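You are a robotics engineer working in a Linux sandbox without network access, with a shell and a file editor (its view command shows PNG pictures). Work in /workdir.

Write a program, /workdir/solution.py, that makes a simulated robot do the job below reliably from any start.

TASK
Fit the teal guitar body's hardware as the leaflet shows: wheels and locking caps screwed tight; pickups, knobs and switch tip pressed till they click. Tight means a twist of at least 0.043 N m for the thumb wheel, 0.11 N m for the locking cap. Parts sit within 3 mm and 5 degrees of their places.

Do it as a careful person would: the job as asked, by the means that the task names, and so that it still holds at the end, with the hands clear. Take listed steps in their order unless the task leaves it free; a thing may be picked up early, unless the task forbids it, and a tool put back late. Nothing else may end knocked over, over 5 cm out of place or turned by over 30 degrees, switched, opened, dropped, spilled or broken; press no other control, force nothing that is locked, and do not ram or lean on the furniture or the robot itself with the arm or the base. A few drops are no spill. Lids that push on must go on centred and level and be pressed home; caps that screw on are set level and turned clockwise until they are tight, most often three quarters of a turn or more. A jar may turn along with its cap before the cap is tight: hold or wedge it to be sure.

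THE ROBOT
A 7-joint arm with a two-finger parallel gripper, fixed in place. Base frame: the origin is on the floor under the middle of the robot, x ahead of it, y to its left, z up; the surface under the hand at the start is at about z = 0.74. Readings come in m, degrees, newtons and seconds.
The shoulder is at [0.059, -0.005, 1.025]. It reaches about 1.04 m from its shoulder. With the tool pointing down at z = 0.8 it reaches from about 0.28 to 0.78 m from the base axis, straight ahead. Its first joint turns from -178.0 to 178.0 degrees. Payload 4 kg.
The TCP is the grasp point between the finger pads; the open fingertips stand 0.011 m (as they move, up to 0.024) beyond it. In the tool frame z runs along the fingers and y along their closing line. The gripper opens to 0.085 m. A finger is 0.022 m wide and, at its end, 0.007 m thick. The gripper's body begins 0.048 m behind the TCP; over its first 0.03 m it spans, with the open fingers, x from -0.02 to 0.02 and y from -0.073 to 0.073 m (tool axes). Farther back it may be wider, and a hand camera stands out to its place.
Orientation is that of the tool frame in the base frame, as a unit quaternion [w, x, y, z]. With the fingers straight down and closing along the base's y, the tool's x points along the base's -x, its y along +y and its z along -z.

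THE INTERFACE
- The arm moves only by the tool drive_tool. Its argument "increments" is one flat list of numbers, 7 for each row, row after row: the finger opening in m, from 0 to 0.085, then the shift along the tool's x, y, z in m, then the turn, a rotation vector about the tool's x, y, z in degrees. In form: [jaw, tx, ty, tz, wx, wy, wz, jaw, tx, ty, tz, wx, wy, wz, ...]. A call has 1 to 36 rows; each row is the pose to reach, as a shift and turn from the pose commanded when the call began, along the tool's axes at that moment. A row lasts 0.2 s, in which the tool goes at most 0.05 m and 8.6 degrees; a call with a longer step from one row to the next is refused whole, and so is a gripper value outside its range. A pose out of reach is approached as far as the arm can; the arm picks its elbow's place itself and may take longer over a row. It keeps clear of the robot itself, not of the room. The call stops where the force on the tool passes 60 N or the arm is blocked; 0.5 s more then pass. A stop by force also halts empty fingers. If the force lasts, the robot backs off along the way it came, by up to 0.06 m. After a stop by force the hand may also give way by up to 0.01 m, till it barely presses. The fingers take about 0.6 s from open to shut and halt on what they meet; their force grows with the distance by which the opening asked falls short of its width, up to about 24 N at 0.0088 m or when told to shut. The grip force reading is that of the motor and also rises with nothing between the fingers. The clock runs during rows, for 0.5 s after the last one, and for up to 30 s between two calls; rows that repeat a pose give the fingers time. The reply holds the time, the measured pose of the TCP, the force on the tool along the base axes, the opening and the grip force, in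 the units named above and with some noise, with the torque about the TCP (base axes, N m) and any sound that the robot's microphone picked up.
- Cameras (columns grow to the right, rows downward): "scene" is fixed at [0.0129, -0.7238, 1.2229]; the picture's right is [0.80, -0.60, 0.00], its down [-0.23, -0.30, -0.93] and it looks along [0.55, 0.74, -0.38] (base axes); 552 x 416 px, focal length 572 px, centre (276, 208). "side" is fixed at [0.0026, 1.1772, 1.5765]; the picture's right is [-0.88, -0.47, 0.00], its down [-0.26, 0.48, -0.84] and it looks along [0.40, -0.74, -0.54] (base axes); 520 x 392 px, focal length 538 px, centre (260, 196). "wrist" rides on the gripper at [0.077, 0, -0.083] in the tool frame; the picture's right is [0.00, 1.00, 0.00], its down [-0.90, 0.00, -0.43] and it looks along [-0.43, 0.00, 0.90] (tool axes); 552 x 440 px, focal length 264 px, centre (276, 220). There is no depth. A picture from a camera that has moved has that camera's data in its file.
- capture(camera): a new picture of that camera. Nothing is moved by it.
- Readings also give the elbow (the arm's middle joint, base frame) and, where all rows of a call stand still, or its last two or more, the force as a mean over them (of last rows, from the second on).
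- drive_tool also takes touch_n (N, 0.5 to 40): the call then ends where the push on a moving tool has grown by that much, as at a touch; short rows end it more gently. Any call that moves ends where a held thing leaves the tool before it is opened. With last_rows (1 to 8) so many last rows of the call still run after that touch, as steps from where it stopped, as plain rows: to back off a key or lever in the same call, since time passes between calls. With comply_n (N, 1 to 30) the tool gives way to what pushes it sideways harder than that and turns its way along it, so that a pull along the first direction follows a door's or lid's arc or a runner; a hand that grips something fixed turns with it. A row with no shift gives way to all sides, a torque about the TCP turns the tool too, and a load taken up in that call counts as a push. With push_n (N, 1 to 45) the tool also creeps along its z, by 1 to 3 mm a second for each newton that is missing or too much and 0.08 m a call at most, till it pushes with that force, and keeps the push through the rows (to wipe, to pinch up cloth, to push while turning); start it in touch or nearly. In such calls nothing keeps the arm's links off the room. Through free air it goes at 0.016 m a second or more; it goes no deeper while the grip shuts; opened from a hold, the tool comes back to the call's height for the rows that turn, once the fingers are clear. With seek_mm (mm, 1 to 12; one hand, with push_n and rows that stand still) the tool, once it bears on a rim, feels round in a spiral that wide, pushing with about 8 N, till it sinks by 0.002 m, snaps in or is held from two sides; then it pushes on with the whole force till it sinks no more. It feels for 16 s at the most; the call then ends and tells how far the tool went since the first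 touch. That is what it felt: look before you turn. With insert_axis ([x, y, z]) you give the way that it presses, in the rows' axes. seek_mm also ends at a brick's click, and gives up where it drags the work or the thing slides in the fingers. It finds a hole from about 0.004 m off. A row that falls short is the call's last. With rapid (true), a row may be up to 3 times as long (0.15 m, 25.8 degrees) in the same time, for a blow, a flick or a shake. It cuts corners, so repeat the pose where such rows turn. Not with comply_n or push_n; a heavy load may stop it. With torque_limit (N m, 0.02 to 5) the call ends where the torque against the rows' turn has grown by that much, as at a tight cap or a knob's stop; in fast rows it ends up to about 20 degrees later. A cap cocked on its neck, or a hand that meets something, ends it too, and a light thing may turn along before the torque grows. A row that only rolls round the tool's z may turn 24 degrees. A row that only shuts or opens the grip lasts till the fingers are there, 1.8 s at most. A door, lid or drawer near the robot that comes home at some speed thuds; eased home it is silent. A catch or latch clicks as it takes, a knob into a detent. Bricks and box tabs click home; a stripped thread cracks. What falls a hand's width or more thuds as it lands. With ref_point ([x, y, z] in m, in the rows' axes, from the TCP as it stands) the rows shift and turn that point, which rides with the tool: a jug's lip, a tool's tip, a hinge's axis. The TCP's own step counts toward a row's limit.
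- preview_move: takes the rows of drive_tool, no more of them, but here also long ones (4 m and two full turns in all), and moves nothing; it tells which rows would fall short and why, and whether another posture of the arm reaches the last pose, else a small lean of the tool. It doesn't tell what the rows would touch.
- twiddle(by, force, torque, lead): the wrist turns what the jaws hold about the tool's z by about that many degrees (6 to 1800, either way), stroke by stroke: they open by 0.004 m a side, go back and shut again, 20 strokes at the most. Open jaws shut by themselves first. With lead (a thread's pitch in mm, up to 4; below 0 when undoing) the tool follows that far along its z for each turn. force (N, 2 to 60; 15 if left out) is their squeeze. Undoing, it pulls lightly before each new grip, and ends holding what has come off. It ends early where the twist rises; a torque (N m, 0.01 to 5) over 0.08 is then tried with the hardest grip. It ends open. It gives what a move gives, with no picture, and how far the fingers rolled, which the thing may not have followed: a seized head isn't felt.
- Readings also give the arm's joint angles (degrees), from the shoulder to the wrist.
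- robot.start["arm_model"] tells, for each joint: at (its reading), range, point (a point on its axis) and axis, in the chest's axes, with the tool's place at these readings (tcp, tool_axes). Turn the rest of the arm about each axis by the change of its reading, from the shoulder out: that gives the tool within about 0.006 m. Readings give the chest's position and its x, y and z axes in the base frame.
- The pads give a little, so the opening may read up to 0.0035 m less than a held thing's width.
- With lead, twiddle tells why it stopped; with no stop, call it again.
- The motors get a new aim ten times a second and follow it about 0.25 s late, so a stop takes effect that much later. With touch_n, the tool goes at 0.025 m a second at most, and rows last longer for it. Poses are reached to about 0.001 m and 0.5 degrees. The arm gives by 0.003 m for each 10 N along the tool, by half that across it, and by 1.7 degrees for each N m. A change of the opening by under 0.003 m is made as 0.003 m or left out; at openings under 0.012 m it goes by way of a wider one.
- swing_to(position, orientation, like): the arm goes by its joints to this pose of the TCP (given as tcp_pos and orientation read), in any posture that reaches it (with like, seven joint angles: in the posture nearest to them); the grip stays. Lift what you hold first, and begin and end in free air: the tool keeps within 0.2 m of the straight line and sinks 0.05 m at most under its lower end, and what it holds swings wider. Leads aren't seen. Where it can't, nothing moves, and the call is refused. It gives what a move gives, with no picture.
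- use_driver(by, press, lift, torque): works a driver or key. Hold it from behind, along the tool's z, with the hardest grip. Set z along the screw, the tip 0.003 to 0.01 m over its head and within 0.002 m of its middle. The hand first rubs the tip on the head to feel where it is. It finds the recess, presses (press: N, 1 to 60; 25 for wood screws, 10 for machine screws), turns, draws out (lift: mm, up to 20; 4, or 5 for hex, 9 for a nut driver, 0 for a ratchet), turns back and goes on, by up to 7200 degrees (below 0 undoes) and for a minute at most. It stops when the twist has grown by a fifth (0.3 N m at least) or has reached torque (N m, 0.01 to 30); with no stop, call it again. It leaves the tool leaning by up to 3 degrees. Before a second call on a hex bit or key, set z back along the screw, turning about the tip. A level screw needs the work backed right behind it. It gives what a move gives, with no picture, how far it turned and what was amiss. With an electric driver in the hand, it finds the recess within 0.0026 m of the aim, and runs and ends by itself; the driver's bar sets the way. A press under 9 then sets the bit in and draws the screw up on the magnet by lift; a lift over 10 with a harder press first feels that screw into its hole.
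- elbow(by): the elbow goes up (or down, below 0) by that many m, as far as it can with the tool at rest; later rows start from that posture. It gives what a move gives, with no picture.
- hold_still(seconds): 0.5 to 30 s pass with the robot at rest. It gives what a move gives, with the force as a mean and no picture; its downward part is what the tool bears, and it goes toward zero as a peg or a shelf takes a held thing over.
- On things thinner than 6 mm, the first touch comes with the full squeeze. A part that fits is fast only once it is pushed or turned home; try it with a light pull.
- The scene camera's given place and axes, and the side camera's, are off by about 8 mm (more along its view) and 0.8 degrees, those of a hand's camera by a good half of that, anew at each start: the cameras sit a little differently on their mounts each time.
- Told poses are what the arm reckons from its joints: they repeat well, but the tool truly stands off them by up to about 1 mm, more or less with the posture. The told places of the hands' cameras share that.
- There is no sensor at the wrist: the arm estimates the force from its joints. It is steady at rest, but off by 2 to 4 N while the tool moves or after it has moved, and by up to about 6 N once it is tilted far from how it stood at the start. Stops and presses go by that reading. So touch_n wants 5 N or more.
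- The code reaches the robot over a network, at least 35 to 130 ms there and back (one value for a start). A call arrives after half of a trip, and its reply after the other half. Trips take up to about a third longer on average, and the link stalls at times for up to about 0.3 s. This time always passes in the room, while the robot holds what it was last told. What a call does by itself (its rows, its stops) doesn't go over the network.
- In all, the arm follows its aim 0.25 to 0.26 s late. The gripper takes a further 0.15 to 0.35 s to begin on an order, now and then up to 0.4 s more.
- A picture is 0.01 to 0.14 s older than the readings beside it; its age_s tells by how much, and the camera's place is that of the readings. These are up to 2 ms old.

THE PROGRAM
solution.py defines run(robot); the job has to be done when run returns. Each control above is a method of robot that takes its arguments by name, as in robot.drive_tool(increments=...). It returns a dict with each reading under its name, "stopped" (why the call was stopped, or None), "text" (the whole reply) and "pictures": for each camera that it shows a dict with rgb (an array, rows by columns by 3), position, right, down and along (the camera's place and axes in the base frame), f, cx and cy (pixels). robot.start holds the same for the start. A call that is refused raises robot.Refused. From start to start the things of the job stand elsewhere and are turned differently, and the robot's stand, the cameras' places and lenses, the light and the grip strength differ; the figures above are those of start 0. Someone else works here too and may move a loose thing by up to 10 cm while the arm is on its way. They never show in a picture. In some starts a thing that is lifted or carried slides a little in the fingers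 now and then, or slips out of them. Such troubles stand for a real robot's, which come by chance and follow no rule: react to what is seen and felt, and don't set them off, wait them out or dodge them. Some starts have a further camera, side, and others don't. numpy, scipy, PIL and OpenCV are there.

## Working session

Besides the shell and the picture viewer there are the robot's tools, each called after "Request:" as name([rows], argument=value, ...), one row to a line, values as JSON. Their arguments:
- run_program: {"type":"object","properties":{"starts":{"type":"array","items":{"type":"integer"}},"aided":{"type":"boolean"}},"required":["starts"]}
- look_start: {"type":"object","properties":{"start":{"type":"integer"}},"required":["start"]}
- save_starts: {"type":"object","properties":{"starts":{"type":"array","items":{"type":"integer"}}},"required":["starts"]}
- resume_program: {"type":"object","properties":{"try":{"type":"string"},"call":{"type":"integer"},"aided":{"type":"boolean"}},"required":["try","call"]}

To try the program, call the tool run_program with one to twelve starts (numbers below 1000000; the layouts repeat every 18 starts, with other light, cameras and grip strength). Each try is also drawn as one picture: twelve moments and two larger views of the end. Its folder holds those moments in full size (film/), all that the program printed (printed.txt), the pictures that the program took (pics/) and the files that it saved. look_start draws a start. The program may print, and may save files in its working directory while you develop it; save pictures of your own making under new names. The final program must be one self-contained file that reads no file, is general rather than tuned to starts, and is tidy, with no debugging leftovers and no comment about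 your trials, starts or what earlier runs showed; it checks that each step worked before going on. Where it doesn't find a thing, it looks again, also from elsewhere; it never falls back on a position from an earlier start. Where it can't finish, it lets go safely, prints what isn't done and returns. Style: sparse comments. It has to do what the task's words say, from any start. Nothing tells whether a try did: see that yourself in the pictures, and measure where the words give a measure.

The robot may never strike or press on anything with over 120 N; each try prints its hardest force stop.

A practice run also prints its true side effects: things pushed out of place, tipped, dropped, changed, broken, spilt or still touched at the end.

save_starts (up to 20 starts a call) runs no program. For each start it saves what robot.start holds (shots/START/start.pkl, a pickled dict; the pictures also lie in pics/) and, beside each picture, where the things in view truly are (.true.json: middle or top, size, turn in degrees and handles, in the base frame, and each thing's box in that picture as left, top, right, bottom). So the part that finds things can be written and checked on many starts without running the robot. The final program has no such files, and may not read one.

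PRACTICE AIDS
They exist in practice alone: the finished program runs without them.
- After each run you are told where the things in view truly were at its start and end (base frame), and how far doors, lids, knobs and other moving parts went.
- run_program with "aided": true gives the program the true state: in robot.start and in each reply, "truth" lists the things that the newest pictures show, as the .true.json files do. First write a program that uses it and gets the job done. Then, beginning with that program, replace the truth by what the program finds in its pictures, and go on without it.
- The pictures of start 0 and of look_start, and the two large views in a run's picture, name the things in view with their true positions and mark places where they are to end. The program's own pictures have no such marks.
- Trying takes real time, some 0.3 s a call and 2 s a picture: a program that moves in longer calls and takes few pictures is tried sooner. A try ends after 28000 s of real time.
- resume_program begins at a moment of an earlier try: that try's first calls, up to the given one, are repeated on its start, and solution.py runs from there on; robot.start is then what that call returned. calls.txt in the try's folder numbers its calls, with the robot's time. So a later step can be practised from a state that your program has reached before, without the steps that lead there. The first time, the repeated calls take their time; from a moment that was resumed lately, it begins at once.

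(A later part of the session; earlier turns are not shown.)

```bash
cd /workdir && cat src/c_table.py src/d_hand.py src/e_parts.py
```

```text
# ---------------------------------------------------------------- the table

BOARD = 9 * MM
# What stands up from the body: x, y, radius and height in mm.
STANDING = [(-48, 37, 5, 20), (-48, -37, 5, 20), (-96, 41, 8, 24), (-96, -41, 8, 24),
            (-38, -90, 6, 11), (-70, -130, 6, 11), (-100, -87, 6, 11), (-134, -121, 6, 11),
            (*SWITCH, 7, 18)]


def disc(radius):
    size = 2 * int(round(radius / CELL)) + 1
    return cv2.getStructuringElement(cv2.MORPH_ELLIPSE, (size, size))


def grown(mask, radius):
    return cv2.dilate(mask.astype(np.uint8), disc(radius)) > 0


def opened(mask, radius):
    return grown(~grown(~mask, radius), radius)


def circle(radius, n=24):
    return radius * np.array([bearing(a)[:2] for a in np.arange(n) * 360 / n])


def read_map(grid, P):
    i = np.clip(np.round(to_cells(P)).astype(int), 0, np.array(grid.shape) - 1)
    return grid[i[..., 0], i[..., 1]]


def median_of(layers):
    """The median over layers in which NaN marks what was not seen."""
    rows = []
    for row in zip(*layers):
        row = np.sort(np.array(row, np.float32), axis=0)
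        n = np.isfinite(row).sum(0, keepdims=True)
        rows.append(np.take_along_axis(row, (n - 1) // 2, 0)[0] + np.take_along_axis(row, n // 2, 0)[0])
    return np.nan_to_num(np.array(rows) / 2)


def mosaic(views):
    """The log colours of the table from above, with the pictures' exposures evened out."""
    layers = [np.where(valid[..., None], np.log(image + 2), np.nan).astype(np.float16)
              for image, valid in (from_above(view, TABLE + BOARD) for view in views)]
    few = np.array([layer[::8, ::8] for layer in layers], np.float32)
    gains = np.zeros((len(layers), 1, 1, 3), np.float32)
    for _ in range(6):
        gains = np.nanmedian(few - median_of(few - gains), axis=(1, 2), keepdims=True)
    for layer, gain in zip(layers, gains):
        layer -= gain
    return cv2.blur(median_of(layers), (3, 3))


def best_match(mask, pattern, angles):
    """At each place, how well a pattern fits a mask at its best angle, and that angle."""
    best, turned = np.full(mask.shape, -np.inf, np.float32), np.zeros(mask.shape, int)
    for angle in angles:
        score = cv2.filter2D(mask.astype(np.float32), -1, pattern(angle).astype(np.float32),
                             borderType=cv2.BORDER_CONSTANT)
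        turned[score > best] = angle
        np.maximum(best, score, out=best)
    return best, turned


def stroke(angle, length, thickness=1):
    half = int(length / 2 / CELL)
    end = np.round(half * bearing(angle)[1::-1]).astype(int)
    return cv2.line(np.zeros((2 * half + 1,) * 2, np.uint8), tuple(half - end), tuple(half + end), 1, thickness)


class Table:
    """A map of the bare table, the boards and the leaflet, and of what stands out from them."""

    def __init__(self, views, body):
        colour = mosaic(views)
        on_body = fill(np.zeros(colour.shape[:2], np.uint8), body.world(OUTLINE), 1) > 0
        colour -= self.lighting(colour, on_body)
        light, warmth = colour.mean(-1), colour[..., 0] - colour[..., 2]
        labels, _ = ndimage.label(opened((np.abs(warmth) < 0.1) & (np.abs(light) < 0.2), 0.006))
        self.bare = np.isin(labels, labels[grown(on_body, 0.08)]) & (labels > 0)
        hull = cv2.convexHull(GRID[self.bare].astype(np.float32))[:, 0]
        self.top = grown(fill(np.zeros(light.shape, np.uint8), hull, 1), 0.004)
        self.ground = np.full(light.shape, TABLE, np.float32)
        self.clutter = (grown(on_body, 0.012) & grown(~on_body, 0.008) | grown(~self.top, 0.008)).astype(np.uint8)
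        self.corners = np.zeros_like(self.clutter)
        self.add_boards((warmth > 0.3) & (colour[..., 0] > -0.1) & ~grown(on_body, 0.005))
        self.add_leaflet(light, GRID[..., 0] > body.p[0] + 0.1)
        for x, y, radius, _ in STANDING:
            fill(self.clutter, body.at(x, y)[:2] + circle((radius + 9) * MM), 1)
        for cavity in (*CAVITIES, NECK_POCKET):
            self.clutter |= grown(fill(np.zeros_like(self.clutter), body.world(cavity), 1), 0.008)
        self.level = np.where(on_body, body.p[2] + 0.005, TABLE + 0.011)
        self.odd = self.oddness(views) * self.top

    @staticmethod
    def lighting(colour, on_body):
        """The bare table's colour as a smooth surface, grown outwards from around the body."""
        x, y = np.moveaxis(GRID - GRID[on_body].mean(0), -1, 0)
        terms = np.stack([x ** 0, x, y, x * x, x * y, y * y], -1).astype(np.float32)
        distance = cv2.distanceTransform((~on_body).astype(np.uint8), cv2.DIST_L2, 3) * CELL
        plain = (distance > 0.03) & (np.abs(colour[..., 0] - colour[..., 2]) < 0.2) & (colour[..., 1] > 1)
        smooth = np.median(colour[plain & (distance < 0.07) & (x > -0.1)], axis=0)
        for reach in (0.1, 0.15, 0.2, 0.3, 0.4, 0.6):
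            use = plain & (distance < reach) & (np.abs(colour - smooth).max(-1) < 0.13)
            A = terms[use][::7]
            smooth = terms @ np.linalg.solve(A.T @ A + np.diag([0, 1, 1, 1, 1, 1]), A.T @ colour[use][::7])
        return smooth

    def add_boards(self, wood):
        """Two boards hold hardware; any other wood belongs to another job."""
        def slab(angle, margin):
            corners = rectangle(0, 0, 270 + margin, 140 + margin) @ turn(UP, angle)[:2, :2].T / CELL + 130
            return cv2.fillPoly(np.zeros((261, 261), np.float32),
                                [np.round(16 * corners[:, ::-1]).astype(np.int32)], 1.0, shift=4)

        scores, angles = best_match(wood, lambda a: (4 * slab(a, -1) - 3 * slab(a, 30)) / slab(a, 0).sum(),
                                    range(-20, 21))
        for _ in range(2):
            best = np.unravel_index(scores.argmax(), scores.shape)
            if scores[best] > 0.5:
                corners = GRID[best] + rectangle(0, 0, 270, 140) @ turn(UP, angles[best])[:2, :2].T
                fill(self.ground, corners, TABLE + BOARD)
                for corner in corners:
                    fill(self.corners, corner + circle(0.013), 1)
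                scores[norm(GRID - GRID[best], axis=-1) < 0.14] = 0
        other = opened(~opened(~wood | (self.ground > TABLE + MM), 0.009), 0.035)
        self.ground[grown(other, 0.008)] = TABLE + BOARD
        self.clutter[grown(other, 0.018)] = 1

    def add_leaflet(self, light, beyond):
        """The leaflet leans back from a line that has bare table before it and paper behind."""
        foot = (np.roll(light, -4, 0) > np.roll(light, 7, 0) + 0.13) & np.roll(self.bare, 9, 0) & beyond
        foot &= np.roll(self.ground, -9, 0) <= TABLE + MM
        scores, angles = best_match(foot, lambda a: stroke(a + 90, 0.42, 3), range(-40, 41, 2))
        angle = angles.flat[scores.argmax()]
        middle = GRID[(scores >= 0.97 * scores.max()) & (angles == angle)].mean(0)
        depth, across, _ = np.moveaxis((GRID - middle) @ turn(UP, angle)[:2], -1, 0)
        under = (np.abs(across) < 0.22) & (depth > -0.002) & (depth < 0.25)
        self.ground[under] = TABLE + np.clip(2 * depth[under] + 0.02, 0, 0.275)
        self.top &= ~((np.abs(across) < 0.225 + 0.4 * depth) & (depth > -0.008))

    def oddness(self, views):
        layers = []
        for view in views:
            plain = cv2.medianBlur(view.image.astype(np.uint8), 31).astype(np.float32)
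            odd = np.minimum(np.abs(np.log((view.image + 20) / (plain + 20))).max(-1), 0.4)
            q = view.project(np.dstack([GRID, self.level]))
            odd = cv2.GaussianBlur(np.where(view.clear(q), view.sample(q, odd), np.nan), (9, 9), 2.2)
            layers.append(odd.astype(np.float16))
        odd = median_of(layers)
        lines = (cv2.morphologyEx(odd, cv2.MORPH_OPEN, stroke(angle + lean, 0.125))
                 for angle in (0, 90) for lean in range(-8, 9, 2))
        return odd - 0.7 * reduce(np.maximum, lines)

    def heights(self, body):
        """The height of everything but the hardware."""
        heights = fill(self.ground.copy(), body.world(OUTLINE), body.p[2])
        for cavity in (*CAVITIES, NECK_POCKET):
            fill(heights, body.world(cavity), body.p[2] - 0.018)
        for x, y, radius, height in STANDING:
            fill(heights, body.at(x, y)[:2] + circle(radius * MM), body.p[2] + height * MM)
        return heights

    def blobs(self, before=None, near=None):
        """Places where a part may lie, the likeliest first: what is new since an earlier map, and near a place."""
        peaks = (self.odd > 0.04) & (self.odd == cv2.dilate(self.odd, disc(0.015)))
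        peaks &= norm(GRID - SHOULDER[:2], axis=-1) < 0.97
        worth = self.odd * np.where(self.clutter, 0.25, np.where(self.corners, 0.55, 1))
        if before is not None:
            worth = worth + 3 * np.maximum(self.odd - cv2.dilate(before.odd, disc(0.003)) - 0.02, 0)
        worth = worth * np.where(grown(~self.top, 0.02), 0.2, 1)
        if near is not None:
            worth = worth / (1 + (norm(GRID - near[:2], axis=-1) / 0.15) ** 2)
        return np.dstack([GRID, self.level])[peaks][np.argsort(-worth[peaks])]
# ---------------------------------------------------------------- room for the hand

# A finger's thickness at distances behind its tip, in mm; its backing is narrower than its pad.
FINGER = np.array([(0, 7.5), (4, 7.5), (4.5, 12), (11, 13.5), (24, 17), (38, 24), (50, 33), (58, 45)])


def hand_points(jaw):
    """Points on the hand in the tool frame, and the clearance that each needs."""
    points, tip = [], tip_length(jaw) / MM
    for back in (0, 4.5, 8, 13, 18, 24, 31, 38, 44, 50, 58):
        for x in np.linspace(-11, 11, 9 if back < 18 else 5) * (1 if back < 38 else 1.3):
            thick = np.interp(back if abs(x) < 9 or back > 30 else 0, *FINGER.T)
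            for out in (0, thick / 2, thick):
                y = min(jaw / MM / 2 + out, 73)
                points += [(x, side * y, tip - back, 0.06 * back) for side in (-1, 1)]
    knuckle = 64 + 110 * jaw
    points += [(x, y, z, 5) for x in (-20, 20) for y in np.linspace(-knuckle, knuckle, 9) for z in (-55, -78)]
    points += [(x, y, z, 6) for x, z in ((55, -70), (87, -77), (99, -96), (-48, -77)) for y in range(-48, 49, 16)]
    points += [(*circle(47, 12)[k], z, 8) for k in range(12) for z in (-110, -170, -230)]
    points = MM * np.array(points)
    return points[:, :3], points[:, 3]


def behind_fingers(eye, P, p, R, jaw):
    eye, ray = (eye - p) @ R, (P - eye) @ R
    t = (np.linspace(-0.012, 0.012, 7) - eye[0]) / np.minimum(ray[:, :1], -1e-6)
    _, y, z = np.moveaxis(eye + t[..., None] * ray[:, None], -1, 0)
    back, out = (tip_length(jaw) - z) / MM, (np.abs(y) - jaw / 2) / MM
    finger = (back > -1) & (out > -0.6) & (out < np.interp(back, *FINGER.T) + 3)
    return ((t < 1) & (finger | (back > 45))).any(1)


def clearance(heights, p, R, hand):
    P = hand[0] @ R.T + p
    return float((P[:, 2] - read_map(heights, P) - hand[1]).min())


def sees(p, R, P):
    """How far off the picture's best part the points lie with the tool at a pose; below 1 is in view."""
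    d = ((P - p) @ R - CAMERA) @ turn([0, 1, 0], -25.5)
    u, v = np.abs(d[:, 1] / d[:, 2]), -d[:, 0] / d[:, 2]
    below = np.where(u < 0.22, 0.5, 0.08 + np.maximum(u - 0.55, 0) * 0.6)
    return float(np.max([u / 0.95, -v / 0.75, (v + 0.3) / (below + 0.3)])) if d[:, 2].min() > 0 else 9.0


def viewpoints(target, heights, size=0.03, twist=0):
    """Up to four tool poses from which the camera sees a place from different sides."""
    hand, poses, facing = hand_points(0.085), [], azimuth(target)
    around = target + lifted(circle(size, 6))
    for side in (45, 135, 225, 315):
        options = []
        for out, up, penalty in ((0.11, 0.16, 0), (0.07, 0.19, 1), (0.11, 0.24, 2), (0.15, 0.16, 3)):
            for swerve in (0, 25, -25, 50, -50):
                eye = target + out * bearing(facing + side + twist + swerve) + up * UP
                for yaw in (0, 40, -40, 80, -80):
                    for tilt in (0, 15, 30, 45):
                        p, R = camera_pose(eye, facing + yaw, tilt)
                        off = sees(p, R, around)
                        if off < 1:
                            options.append((penalty + abs(swerve) / 40 + abs(yaw) / 200 + off / 2, p, R))
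        for _, p, R in sorted(options, key=lambda option: option[0]):
            if (posture(p, R) and p[2] > max(target[2], TABLE + BODY_HEIGHT) + 0.035
                    and clearance(heights, p, R, hand) > 0.025
                    and all(norm(p + R @ CAMERA - q - S @ CAMERA) > 0.05 for q, S in poses)):
                poses.append((p, R))
                break
    return poses
# ---------------------------------------------------------------- the hardware's shapes

def box(x, y, length, width):
    return rectangle(x, y, length, width) / MM


def bobbin(x, length, radius):
    ring = circle(radius, 16) @ turn(UP, 11.25)[:2, :2].T
    return ring + np.column_stack([np.full(16, x), np.sign(ring[:, 1]) * (length / 2 - radius)])


SIGHTS = unit(np.random.default_rng(0).normal(size=(500, 3)))


def prism(outline, bottom, top, chamfer=0.0):
    """A solid's edge points (place, tangent, the two faces' normals, 1 if only seen in silhouette)."""
    a = lifted(outline)
    b = np.roll(a, -1, 0)
    normals, edges = np.cross(unit(b - a), UP), []

    def steps(length):
        count = max(1, round(length / (3.5 if length < 20 else 7)))
        return (np.arange(count) + 0.5) / count

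    for k, n in enumerate(normals):
        for t in steps(norm(b[k] - a[k])):
            for shift, face in ((bottom * UP, -UP), (top * UP - chamfer * n, UP)):
                edges.append((a[k] + t * (b[k] - a[k]) + shift, np.cross(UP, n), face, n, 0 * UP))
        for t in steps(top - bottom):
            smooth = n @ normals[k - 1] > 0.8
            edges.append((a[k] + (bottom + t * (top - bottom)) * UP, UP, normals[k - 1], n, smooth * UP))
    faces = np.vstack([normals, UP, -UP]), np.r_[(a * normals).sum(1), top, -bottom]
    return np.array(edges), faces, np.vstack([a + bottom * UP, a + top * UP])


def ring(centre, radius, facing):
    facing = np.array(facing, float)
    across = np.cross(facing, (0, 1, 0))
    spokes = circle(1, int(np.clip(3 * radius, 6, 16))) @ np.array([across, np.cross(facing, across)])
    return np.array([(centre + radius * n, np.cross(facing, n), facing, facing, 0 * UP) for n in spokes])


class Shape:
    """Prisms with rings marked on them, given in mm from the underside and kept in m from the middle."""

    def __init__(self, prisms, rings, width, grip, painted=1, sure=0.57, flats=None):
        edges, self.solids, corners = zip(*prisms)
        self.width, self.round, self.sure = width * MM, len(prisms) == 1, sure
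        self.painted = sum(map(len, edges[:painted]))
        P, self.T, self.A, self.B, smooth = np.moveaxis(np.vstack([*edges, *rings]), 1, 0)
        self.smooth = smooth.any(1)
        self.covered = np.array([self.blocked(P, d) & (not self.round) for d in SIGHTS])
        corners = MM * np.vstack(corners)
        self.height = corners[:, 2].max()
        self.P = MM * P - self.height / 2 * UP
        self.hull = corners[ConvexHull(corners).vertices] - self.height / 2 * UP
        self.reach = norm(self.hull, axis=1).max()
        self.grip = MM * np.linspace(*grip, 12) - self.height / 2
        # Where jaws can close from the underside to the top: the thickness there, and places along the part.
        self.flats = (MM * flats[0], MM * np.array(flats[1])) if flats else (self.height, np.zeros(1))

    def blocked(self, P, direction):
        hit = np.zeros(len(P), bool)
        for normals, offsets in self.solids:
            rate = normals @ direction
            t = (offsets - 0.3 - P @ normals.T) / rate
            hit |= np.maximum(t[:, rate < 0].max(1), 0) < t[:, rate > 0].min(1)
        return hit

    def visible(self, p, R, eye):
        """The edge points that show from a place, and how well each can be expected to show."""
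        eye = (eye - p) @ R
        a, b = ((eye - self.P) * self.A).sum(1), ((eye - self.P) * self.B).sum(1)
        shown = np.where(self.smooth, a * b < 0, np.maximum(a, b) > 0.12 * norm(eye))
        shown &= ~self.covered[(SIGHTS @ eye).argmax()]
        lit = np.maximum((a > 0) * (self.A @ R[2]), (b > 0) * (self.B @ R[2]))
        return np.flatnonzero(shown), np.where(lit[shown] > 0.4, 1.0, 0.4)

    def attitudes(self, like=None):
        """Ways to lie on a level surface or, given a rough attitude, also to lean on something."""
        if self.round:
            return [turn(UP, yaw) @ turn([0, 1, 0], tilt) for tilt in range(0, 181, 18)
                    for yaw in np.linspace(0, 360, 1 + int(22 * np.sin(np.radians(tilt))), endpoint=False)]
        rolls = (0, 90, 180, 270)
        yaws, poses = range(0, 180, 6), [(roll, 0) for roll in rolls]
        if like is not None:
            yaws = heading(like[:, 1]) - 90 + np.arange(-16, 17, 4)
            poses += [(roll + lean, 0) for roll in rolls for lean in (-20, 20, 45)]
            poses += [(roll, pitch) for roll in rolls for pitch in (-10, 10)]
            poses += [(roll, pitch) for roll in (0, 180) for pitch in (-30, -20, 20, 30)]
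            poses += [(roll, pitch) for roll in (-15, 15) for pitch in (-10, 10)]
        return [turn(UP, yaw) @ turn([1, 0, 0], pitch) @ turn([0, 1, 0], roll)
                for roll, pitch in poses for yaw in yaws]


def turned_part(radius, height, chamfer, rings, **more):
    rings = [ring(z * UP, r, UP if z else -UP) for z, r in rings]
    return Shape([prism(circle(radius), 0, height, chamfer)], rings, 2 * radius, **more)


def bar(beam, saddles, rings, width, span, height, bore, **more):
    """A beam that merges into an eye at each end."""
    end = beam[2][:, 1].max()
    eyes = [prism(circle(width / 2, 16) + (0, y), 0, height) for y in (-span / 2, span / 2)]
    eyes = [(edges[np.abs(edges[:, 0, 1]) > end + 0.5], *rest) for edges, *rest in eyes]
    beam = (beam[0][np.abs(beam[0][:, 0, 1]) < end - 0.5], *beam[1:])
    bores = [ring((0, y, z), bore, UP if z else -UP) for y in (-span / 2, span / 2) for z in (0, height)]
    return Shape([beam, *saddles, *eyes], rings + bores, width, **more)


STRINGS = 10.4 * (np.arange(6) - 2.5)
WHEEL = turned_part(10.3, 8, 0.1, [(0, 2.5), (8, 2.5)], grip=(1.5, 8))
CAP = turned_part(8.8, 14, 0.8, [(0, 3.3)], grip=(3, 13))
KNOB = turned_part(12.3, 14, 0.75, [(0, 3.3), (14.4, 7)], grip=(3, 13))
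TIP = turned_part(5.9, 17, 0.8, [(0, 2.3)], grip=(3, 16))
BRIDGE = bar(prism(box(0, 0, 13.4, 64.5), 0, 8.6), [prism(box(0, y, 5.2, 7.7), 8.6, 12.7) for y in STRINGS],
             [], 13.7, 74, 8.9, 2.6, grip=(2, 8.6), flats=(8.9, (43, -43)))
TAILPIECE = bar(prism(box(0, 0, 16, 69), 0.8, 11.2), [],
                [ring((9 * x, y, 6), 1.3, (x, 0, 0)) for x in (-1, 1) for y in STRINGS],
                17.6, 82, 11.9, 3.2, grip=(2.5, 10), flats=(12, (0, 20, -20, 40, -40)))
PICKUP = Shape([prism(box(0, 0, 44, 88), 19, 21.5), prism(bobbin(-9, 68, 8.8), 21.5, 30.2),
                prism(bobbin(9, 68, 8.8), 21.5, 30.2), prism(box(0, 0, 37, 69), 0, 19)],
               [ring((x, y, 30.3), 2.2, UP) for x in (-9, 9) for y in STRINGS], 35.7, (23.5, 30),
               painted=3, sure=0.52)

# Ranges of warmth (log of red over blue) and of lightness against the surroundings.
BRASS, CHROME = ((0.5, 9), (0.3, 9)), ((-0.3, 0.5), (0.35, 9))
BLACK, CREAM = ((-0.4, 0.5), (0, 0.72)), ((0, 0.65), (0.78, 9))
KINDS = {"thumb wheel": (WHEEL, BRASS, 2), "saddle bridge": (BRIDGE, CHROME, 1),
         "stop tailpiece": (TAILPIECE, CHROME, 1), "locking cap": (CAP, CHROME, 2),
         "black pickup": (PICKUP, BLACK, 1), "cream pickup": (PICKUP, CREAM, 1),
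         "volume knob": (KNOB, BRASS, 2), "tone knob": (KNOB, BLACK, 2), "switch tip": (TIP, CREAM, 1)}


class Part:
    def __init__(self, kind, p, R, score=1.0):
        self.kind, self.shape, self.score = kind, KINDS[kind][0], score
        self.p, self.R, self.seat, self.tried = p, R, None, []

    def place(self, p, R):
        self.p, self.R = p, R

    @property
    def tilt(self):
        return angle_between(self.R[:, 2], UP)

    @property
    def upright(self):
        return self.R[2, 2] > 0 and np.ptp(self.shape.hull[:, :2] @ self.R[2, :2]) < 0.0025

    def level(self):
        self.R = turn(UP, heading(self.R[:, 1]) - 90)

    def corners(self):
        return self.shape.hull @ self.R.T + self.p

    def distance(self, point):
        """How far a point lies outside the part's outline, seen from above."""
        outline = cv2.convexHull((self.corners()[:, :2] / MM).astype(np.float32))
        return -MM * cv2.pointPolygonTest(outline, (point[0] / MM, point[1] / MM), True)

    def overlaps(self, other):
        return min(self.distance(other.p), other.distance(self.p)) <= 0.002

    def stamp(self, heights):
        corners = self.corners()
        shape = fill(np.zeros_like(heights), corners[ConvexHull(corners[:, :2]).vertices], corners[:, 2].max())
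        np.maximum(heights, shape, out=heights)
```

```bash
cd /workdir && cat src/f_match.py src/g_grasp.py; cat build.py
```

```text
# ---------------------------------------------------------------- finding a shape in pictures

def contrast(difference, profile):
    return norm(difference / (profile.mean(1, keepdims=True) + 25), axis=-1)


def outline_in(view, shape, p, R, reach):
    """The shape's edge points in a view: which, their weights, and where the picture has edges there."""
    k, weight = shape.visible(p, R, view.eye)
    P = shape.P[k] @ R.T + p
    q, n = view.normals(P, shape.T[k] @ R.T)
    use = view.shows(P)
    k, weight, q, n = k[use], weight[use], q[use], n[use]
    if not len(k):
        return k, weight, q, n, weight, weight
    return (k, weight, q, n, *view.edges(q, n, reach, contrast))


def refine(views, shape, p, R, reaches=(4, 3, 2, 1.5), stiffness=(200,) * 3 + (3,) * 3):
    """Draws a pose onto the pictures' edges; the stiffness, along the part's axes, holds it back."""
    p0, R0 = p, R
    for reach in reaches:
        seen = [outline_in(view, shape, p, R, reach) for view in views]

        def residuals(x):
            S, out = spin(R0 @ x[3:]) @ R, []
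            for view, (k, weight, q, n, offset, strength) in zip(views, seen):
                off = ((view.project(shape.P[k] @ S.T + p + R0 @ x[:3]) - q) * n).sum(1) - offset
                out.append(off * np.sqrt(weight * np.clip(strength / 0.25 - 0.1, 0, 1)))
            return np.concatenate(out)

        prior = np.r_[(p0 - p) @ R0, rotvec(R0 @ R.T) @ R0]
        x, _ = solve(residuals, prior, np.array(stiffness, float), 5, reach / 3)
        p, R = p + R0 @ x[:3], spin(R0 @ x[3:]) @ R
    return p, R


def evidence(views, shape, p, R):
    """How much of the shape's edges the pictures show (0 to 1), and of how many."""
    found = total = 0.0
    for view in views:
        _, weight, _, _, offset, strength = outline_in(view, shape, p, R, 1.5)
        found += weight @ (np.clip(strength / 0.12 - 0.25, 0, 1) * np.exp(-(offset / 1.1) ** 2))
        total += weight.sum()
    return found / max(total, 12 * len(views) + 8), total


def still_there(views, part):
    p, R = refine(views, part.shape, part.p, part.R, (3, 2, 1.5), (500, 500, 2000, 100, 100, 100))
    return norm(p - part.p) < 0.002 and evidence(views, part.shape, p, R)[0] > part.shape.sure - 0.1


class Patch:
    """Edge maps of the pictures, laid on a level plane around a place."""
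    STEP, HALF, BINS = 1.3 * MM, 100, 8

    def __init__(self, views, target, ground):
        self.views, self.ground = views, ground
        self.middle = np.r_[target[:2], ground + 0.015]
        s = self.STEP * np.arange(-self.HALF, self.HALF + 0.1, 0.5)
        plane = self.middle + np.stack([*np.meshgrid(s, s, indexing="ij"), np.zeros((len(s),) * 2)], -1)
        self.maps = []
        for view in views:
            q = view.project(plane)
            gx, gy = np.gradient(cv2.GaussianBlur(np.log(view.sample(q) + 25), (0, 0), 0.8), axis=(0, 1))
            xx, yy, xy = (gx * gx).sum(-1), (gy * gy).sum(-1), (gx * gy).sum(-1)
            size, angle = np.sqrt(xx + yy), np.arctan2(2 * xy, xx - yy) / 2
            size = size / (size + 0.06) * np.minimum(size / (1.6 * cv2.blur(size, (9, 9)) + 0.01), 1)
            maps = np.array([cv2.GaussianBlur(cv2.dilate(size * np.cos(angle - a) ** 8, np.ones((3, 3))), (0, 0), 1.3)
                             for a in np.arange(self.BINS) * np.pi / self.BINS], np.float32)
            self.maps.append(np.where(view.clear(q), maps - 0.5 * maps.mean(0), 0.08)[:, ::2, ::2].copy())

    def scan(self, shape, poses, radius, count):
        """The best few of some poses, each shifted to where it fits best."""
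        r, pad = int(radius / self.STEP), 7
        windows = [sliding_window_view(m, (2 * (r + pad) + 1,) * 2, (1, 2)) for m in self.maps]
        lifts, found = MM * np.arange(-9, 10, 3), []
        for p, R in poses:
            score, total = np.zeros((len(lifts), 2 * r + 1, 2 * r + 1), np.float32), 0
            for view, window in zip(self.views, windows):
                k, weight = (a[::1 + len(shape.P) // 300] for a in shape.visible(p, R, view.eye))
                ray, T = shape.P[k] @ R.T + p - view.eye, shape.T[k] @ R.T
                flat = view.eye + ray * (self.middle[2] - view.eye[2]) / ray[:, 2:] - self.middle
                i, j = np.round(flat[:, :2] / self.STEP).astype(int).T + self.HALF - r - pad
                T = T - ray * T[:, 2:] / ray[:, 2:]
                b = np.round(np.arctan2(T[:, 0], -T[:, 1]) / np.pi * self.BINS).astype(int) % self.BINS
                edge = window.shape[1] - 1
                votes = np.tensordot(weight.astype(np.float32), window[b, i.clip(0, edge), j.clip(0, edge)], 1)
                total += weight.sum()
                slope = (p - view.eye)[:2] / (view.eye - p)[2] / self.STEP
                for n, (i, j) in enumerate(pad + np.round(lifts[:, None] * slope).astype(int).clip(-pad, pad)):
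                    score[n] += votes[i:i + 2 * r + 1, j:j + 2 * r + 1]
            n, i, j = np.unravel_index(score.argmax(), score.shape)
            found.append((score.max() / total ** 0.75, p + ((i - r) * self.STEP, (j - r) * self.STEP, lifts[n]), R))
        best = []
        for _, p, R in sorted(found, key=lambda f: -f[0]):
            if len(best) < count and all(norm(p - q) > 0.008 or R[:, 2] @ S[:, 2] < 0.93 for q, S in best):
                best.append((p, R))
        return best

    def search(self, shape):
        """Likely poses of a shape that covers the place."""
        resting = [(np.r_[self.middle[:2], self.ground - (shape.hull @ R[2]).min()], R) for R in shape.attitudes()]
        poses = self.scan(shape, resting, 0.9 * shape.reach + 0.008, 5)
        if not shape.round:
            rough = poses[:1] + [(p, R) for p, R in poses if norm(p - poses[0][0]) > 0.015][:1]
            poses = [pose for p, R in rough
                     for pose in self.scan(shape, [(p, S) for S in shape.attitudes(R)], 0.012, 4)]
        poses = [refine(self.views, shape, p, R) for p, R in poses]
        return poses + [refine(self.views, shape, p, R * (-1, 1, -1), (2, 1.5)) for p, R in poses[:2]]


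def has_colour(views, shape, p, R, colour):
    tones = []
    for view in views:
        k, eye = shape.visible(p, R, view.eye)[0], unit((view.eye - p) @ R)
        k = k[(k < shape.painted) & ~shape.smooth[k]]
        P = np.vstack([(shape.P[k] - 0.002 * other[k])[(face[k] @ eye > 0.3) & (face[k] @ R[2] > 0.4)]
                       for face, other in ((shape.A, shape.B), (shape.B, shape.A))])
        q = view.project(P @ R.T + p)
        if view.clear(q).any():
            rgb = view.sample(q[view.clear(q)]) + 3
            around = np.median(view.sample(view.project(p + lifted(circle(shape.reach + 0.015)))).max(1))
            tones.append(np.median([np.log(rgb[:, 0] / rgb[:, 2]), rgb.max(1) / around], axis=1))
    return bool(tones) and all(low < v < high for v, (low, high) in zip(np.median(tones, axis=0), colour))


def underside(views, shape, p, R):
    """How much the lower end looks like the underside; about 1 if it cannot be told.

    Caps and the switch tip have their bore there, the others the wider mouth of a through hole.
    """
    bores, radius = ((0.041, -0.041), 0.0032) if shape is TAILPIECE else ((0,), 0.0025)
    blind, seen = shape in (CAP, TIP), [(0.25, 1.0)]
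    radii = np.linspace(0.02, 0.26, 13) * shape.width if blind else np.linspace(0.6, 1.8, 13) * radius
    spots = lifted(np.vstack([circle(r) for r in radii]))
    for view, y in product(views, bores):
        middle = p + R @ (0, y, -shape.height / 2)
        facing = -unit(view.eye - middle) @ R[:, 2]
        if facing > (0.25 if blind else 0.4) and view.shows(middle[None] - 0.002 * R[:, 2])[0]:
            tone = np.log(view.sample(view.project(middle + spots @ R.T)).sum(1) + 30)
            if blind:
                slope = (spots + UP) @ np.linalg.lstsq(spots + UP, tone, rcond=None)[0]
                seen.append((facing, np.std(tone - slope) / 0.1))
            else:
                tone = tone.reshape(13, -1)
                dark = np.median(np.median(tone[-3:], axis=0) - tone, axis=1)
                if dark[:3].mean() > 0.2:
                    seen.append((facing, dark[4:8].mean() / dark[:3].mean() / 0.33))
    facing, look = np.array(seen).T
    return np.average(look, weights=facing ** 5)


def recognise(views, target, ground, heights, known):
    """The parts that lie at a place, apart from those that are known and have not moved."""
    levels, options = [float(read_map(ground, target))], []
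    around = target + lifted(np.vstack([circle(0.012), circle(0.024)]))
    for level in (read_map(ground, around).max(), read_map(ground, around[:24]).min(),
                  np.percentile(read_map(heights, around), 90)):
        if all(abs(level - other) > 0.012 for other in levels) and level < TABLE + 0.08:
            levels.append(float(level))
    patches = [Patch(views, target, level) for level in levels]
    floor, roof = cv2.erode(ground, disc(0.0045)), cv2.dilate(heights, disc(0.0045))
    for view in views:
        view.scene = floor
    for patch, shape in product(patches, (WHEEL, CAP, KNOB, TIP, BRIDGE, TAILPIECE, PICKUP)):
        for p, R in patch.search(shape):
            share, total = evidence(views, shape, p, R)
            corners = shape.hull @ R.T + p
            if corners[:, 2].min() < read_map(floor, corners).min() - 0.004:
                continue
            share *= min(total / (22 * len(views)), 1)
            share -= 0.06 * ((corners[:, 2] - read_map(floor, corners)).min() < -0.004)
            share -= 0.12 * ((corners[:, 2] - read_map(roof, corners)).min() > 0.004)
            if share > shape.sure - 0.08:
                options += [((share - 0.3) * total, Part(kind, p, R, share))
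                            for kind, (form, colour, _) in KINDS.items()
                            if form is shape and has_colour(views, shape, p, R, colour)]
    found = []
    for _, part in sorted(options, key=lambda option: -option[0]):
        rivals = [other for other in found + known if other.overlaps(part)]
        if not any(other in found or other.seat or still_there(views, other) for other in rivals):
            found.append(part)
    for part in found:
        if part.shape in (CAP, TIP, WHEEL, TAILPIECE):
            flipped = part.R * (-1, 1, -1)
            if underside(views, part.shape, part.p, flipped) > underside(views, part.shape, part.p, part.R):
                part.place(*refine(views, part.shape, part.p, flipped, (2, 1.5)))
    return found
# ---------------------------------------------------------------- grasps

def stance(shape, S):
    """How to hold the tool to set down a part that sits in it as S, and how far from upright that leaves it."""
    axis = S[:, 2]
    if shape.round and abs(axis[1]) > 0.5:
        return tool_axes(0), 110
    if shape.round or axis[2] < -0.5:
        pitch = heading([-axis[2], axis[0]])
        spare = 0.45 * heading([shape.height, shape.width]) if shape.round else 3
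        for rest in (0, 90, 180):
            wanted = pitch - rest * np.sign(pitch)
            tilt = np.clip(wanted, -36, 50)
            if abs(wanted - tilt) <= spare or rest == 180:
                return tool_axes(0, tilt), rest + 2 * abs(wanted - tilt)
    tilt, overturned = wrap(heading(S[::2, 1]), 180), axis[2] > 0.5
    if overturned and tilt > 40:
        # A bar on its back is turned end over end.
        return tool_axes(0, -55), 20 + 4 * abs(50 - tilt)
    if abs(tilt) > 12 or overturned:
        return tool_axes(0, tilt), 180 if overturned else 100
    # A bar on its side is rolled on its edge until it leans towards its underside.
    return max((turn([1, 0, 0], roll) @ tool_axes(0, tilt) for roll in (-47, 47)), key=lambda R: (R @ axis)[2]), 20


def sides(part):
    """Closing lines in the part's frame, each with the part's width and the lines that the pads may bear on."""
    shape, (X, Y, _) = part.shape, np.eye(3)
    line, span = shape.grip[:, None] * UP, np.linspace(-0.4, 0.4, 12)[:, None] * shape.width
    if shape.round:
        level = heading(part.R[2]) + 90
        ways = [(bearing(level + a), shape.width, [line]) for a in range(0, 180, 15)]
        ways.append((UP, shape.height, [span * bearing(level + 90)]))
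    else:
        thickness, places = shape.flats
        ways = [(X, shape.width, [line + y * Y for y in (0, 0.02, -0.02)]),
                (UP, thickness, [span * X + y * Y + (thickness - shape.height) / 2 * UP for y in places])]
    if shape is PICKUP and part.tilt < 45:
        ways.append((Y, 0.068, [line]))
    if shape is PICKUP and part.tilt > 135:
        ways = [(X, 0.037, [line - 0.02 * UP])]
    return [(sign * across, width, lines) for across, width, lines in ways for sign in (1, -1)]


def attitudes(part):
    """Tool attitudes for gripping: as the part would sit in the jaws, as approached, and the misfit's cost."""
    for across, width, lines in sides(part):
        closing = part.R @ across
        incline = np.degrees(np.arcsin(np.clip(closing[2], -1, 1)))
        if abs(incline) > 50:
            continue
        down = unit(closing[2] * closing - UP)
        square = np.column_stack([np.cross(closing, down), closing, down])
        eased = np.clip(incline, -25, 25)
        misfits = [(0, 0)] + [(eased, 0)] * int(abs(eased) > 4)
        if not part.shape.round and width < 0.05:
            misfits += [(eased, skew) for skew in (-50, -25, 25, 50)]
        for tilt in (0, 10, 20, 28, 36, 43, 50, -10, -20, -28, -36):
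            aligned = square @ turn([0, 1, 0], tilt)
            for roll, skew in misfits:
                R = turn(UP, skew) @ turn(square[:, 0], roll) @ aligned
                if angle_between(R[:, 2], -UP) < 52:
                    opening = (width + 0.022 * np.sin(np.radians(abs(skew)))) / np.cos(np.radians(skew))
                    opening += part.shape.height * np.sin(np.radians(abs(roll)))
                    yield aligned, R, width, opening, lines, abs(tilt) / 40 + abs(roll) / 20 + abs(skew) / 8


class Grasp:
    """A tool pose and opening; offset and axes tell how the part then sits in the tool frame."""

    def __init__(self, p, R, jaw, width, offset, axes, straight):
        self.p, self.R, self.jaw, self.width = p, R, jaw, width
        self.offset, self.axes, self.straight = offset, axes, straight


def plan_grasp(part, heights, tried=()):
    """The best grasp: from straight above if the part stands upright, else one that can stand it up."""
    shape, options = part.shape, []
    spots = MM * np.array([(x, 0, -back) for x in (0, 4, -4, 8, -8, 12, -12)
                           for back in (-3, -2, -1, 1, 3, 5, 7, 9, 11, 13)])
    for aligned, R, width, opening, lines, cost in attitudes(part):
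        joints = posture(part.p - 0.02 * R[:, 2], R)
        if joints is None:
            continue
        S, tip = aligned.T @ part.R, tip_length(width)
        cost += abs(joints[6]) / 200 + 3 * sum(np.trace(R.T @ T) > 2.8 for T in tried)
        if part.upright and S[2, 2] < -0.999 and R[2, 2] < -0.999 and opening == width == shape.width:
            for higher in (0, 1, 2):
                offset = (tip + shape.grip[0] + higher * MM) * UP
                options.append((cost + 1.5 * higher, part.p - R @ offset, R, opening, width, offset, S, True))
        T, left = stance(shape, S)
        cost += 4 + left / 12 + 6 * (left > 60 and left > part.tilt - 30)
        corners = np.array([(-0.011, 0, tip), (0.011, 0, tip)])
        for line in lines:
            contact = spots[:, None] + (line - line.mean(0)) @ S.T
            inset = np.minimum(0.011 - np.abs(contact[..., 0]), -contact[..., 2])
            held = np.clip(inset / 0.002, 0, 1).mean(1) * norm(line[-1] - line[0])
            offsets = spots + tip * UP - S @ line.mean(0)
            below = shape.grip[0] - ((corners - offsets[:, None]) @ S[:, 2]).min(1)
            below *= left < 60 and S[2, 2] < -0.3
            flaws = np.maximum(0.007 - held, 0) / 0.002 + np.maximum(below - 0.002, 0) / 0.003
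            flaws += np.abs(spots[:, 0]) / 0.012 + abs(line[0, 1]) / 0.02 * (not shape.round)
            if abs(T[2, 1]) > 0.3:
                # The edge that it is rolled on has to reach the table before the lower finger does.
                finger = (corners @ T[2]).min() - (width / 2 + 0.008) * abs(T[2, 1])
                flaws += np.maximum(offsets @ T[2] + (shape.hull @ (T @ S)[2]).min() - finger, 0) / 0.0003
            good = (held > 0.002) & (below < (0.008 if part.tilt > 60 else 0.001))
            p = part.p + part.R @ line.mean(0) - (spots + tip * UP) @ R.T
            options += [(cost + flaws[k], p[k], R, opening, width, offsets[k], S, False) for k in np.flatnonzero(good)]
    rooms = [(0, 0.014, 0.0045), (0.7, 0.012, 0.003), (2, 0.008, 0.0015), (4, 0.006, 0)]
    maps, hands = [cv2.dilate(heights, disc(room[2])) for room in rooms], {}
    for _, k, n in sorted((option[0] + room[0], k, n) for k, option in enumerate(options)
                          for n, room in enumerate(rooms)):
        _, p, R, opening, width, offset, S, straight = options[k]
        jaw = round(min(opening + rooms[n][1], 0.085), 3)
        if (jaw, width) not in hands:
            hands[jaw, width] = [np.concatenate(pair) for pair in zip(hand_points(jaw), hand_points(width))]
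        if clearance(maps[n], p, R, hands[jaw, width]) > 0.0003 and posture(p, R) and posture(p + 0.04 * UP, R):
            return Grasp(p, R, jaw, width, offset, S, straight)
    return None


def can_stand_up(spot, top, heights):
    """Whether the hand can come in aslant, from its top, for a round part that lies at a spot."""
    hand, p = hand_points(0.035), spot + 0.03 * UP + 0.015 * top
    return all(any(posture(p, R) and clearance(heights, p, R, hand) > 0
                   for R in (tool_axes(heading(-top) + swerve, 43), tool_axes(heading(top) + swerve, -36)))
               for swerve in (0, -20, 20))


def plan_rest(shape, grasp, heights, busy, near):
    """A tool pose that sets the held part down on a free, level place from which it is easily taken again."""
    ledge = cv2.morphologyEx(heights, cv2.MORPH_GRADIENT, np.ones((3, 3))) > MM
    room = cv2.distanceTransform((~(busy | ledge)).astype(np.uint8), cv2.DIST_L2, 3) * CELL
    spots = np.dstack([GRID, heights])[::6, ::6].reshape(-1, 3)
    radius = norm((spots - SHOULDER)[:, :2], axis=1)
    spots = spots[(radius > 0.36) & (radius < 0.66) & (read_map(room, spots) > 0.012)]
    cost = 4 * norm((spots - near)[:, :2], axis=1) + 60 * np.maximum(spots[:, 2] - TABLE - BOARD, 0)
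    T, options = stance(shape, grasp.axes)[0], []
    S = T @ grasp.axes
    corners, lying = shape.hull @ S.T, shape.round and abs(S[2, 2]) < 0.7
    for yaw in range(-180, 180, 20):
        outline = np.vstack([corners, corners / 2])[:, :2] @ turn(UP, yaw)[:2, :2].T
        gap = read_map(room, spots[:, None, :2] + outline).min(1)
        swerve = np.abs(wrap(yaw - np.degrees(np.arctan2(spots[:, 1], spots[:, 0])))) / 200
        options += [(c, yaw, k) for k, c in enumerate(cost + swerve - np.minimum(gap, 0.035) / 0.012)
                    if gap[k] > 0.006]
    wide, hand, upright = cv2.dilate(heights, disc(0.006)), hand_points(grasp.width + 0.014), hand_points(0.05)
    for _, yaw, k in sorted(options):
        R = turn(UP, yaw) @ T
        p = spots[k] - corners[:, 2].min() * UP - R @ grasp.offset
        if (posture(p, R) and posture(p + 0.06 * UP, R)
                and clearance(wide, p, R, hand) > min(clearance(0 * wide[:2, :2], p - spots[k], R, hand), 0) - MM
                and clearance(wide, spots[k] + 0.05 * UP, tool_axes(azimuth(p)), upright) > 0
                and (not lying or can_stand_up(spots[k], bearing(yaw + heading(S[:, 2])), wide))):
            return p, R
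    return None


def plan_drag(part, heights, border):
    """A tool pose with the shut fingertips on a hemmed-in part, and a shift that slides it to where there is room."""
    P = part.shape.P @ part.R.T + part.p
    bottom, top = P[:, 2].min(), P[norm((P - part.p)[:, :2], axis=1) < 0.016, 2].max()
    walls = cv2.erode(np.where(border, 1, heights), disc(0.0015))
    crowd = cv2.GaussianBlur(np.clip(walls - bottom - 0.002, 0, 0.025), (0, 0), 0.012 / CELL)

    def snags(shift):
        return np.sum(read_map(walls, P + shift) > P[:, 2] + 0.002)

    options, shifts = [], []
    for way in lifted(circle(1, 72)):
        for length in np.arange(0.003, 0.13, 0.003):
            shift = length * way
            if snags(shift) > snags(0 * shift) or read_map(heights, part.p + shift + 0.015 * way) < bottom - 0.005:
                break
            options.append((read_map(crowd, P + shift).mean() + 0.015 * length, len(options), shift))
    for _, _, shift in sorted(options):
        if len(shifts) < 10 and all(norm(shift - other) > 0.014 for other in (0, *shifts)):
            shifts.append(shift)
    hand, heights = hand_points(0), cv2.dilate(heights, disc(0.0015))
    for shift in sorted(shifts, key=lambda s: plan_grasp(Part(part.kind, part.p + s, part.R), heights) is None):
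        for tilt, yaw in product((0, 20, 35), sorted(range(-105, 106, 15), key=abs)):
            R = tool_axes(azimuth(part.p) + yaw, tilt)
            p = np.r_[part.p[:2], top] - R @ (-0.011 * np.sign(tilt), 0, tip_length(0))
            if (posture(p + 0.04 * UP, R) and posture(p + shift, R)
                    and all(clearance(heights, p + t * shift, R, hand) > 0 for t in np.linspace(0, 1, 12))):
                return p, R, shift
    return None
import sys
open('solution.py','w').write('\n\n'.join(open(f).read() for f in sys.argv[1:]))
```

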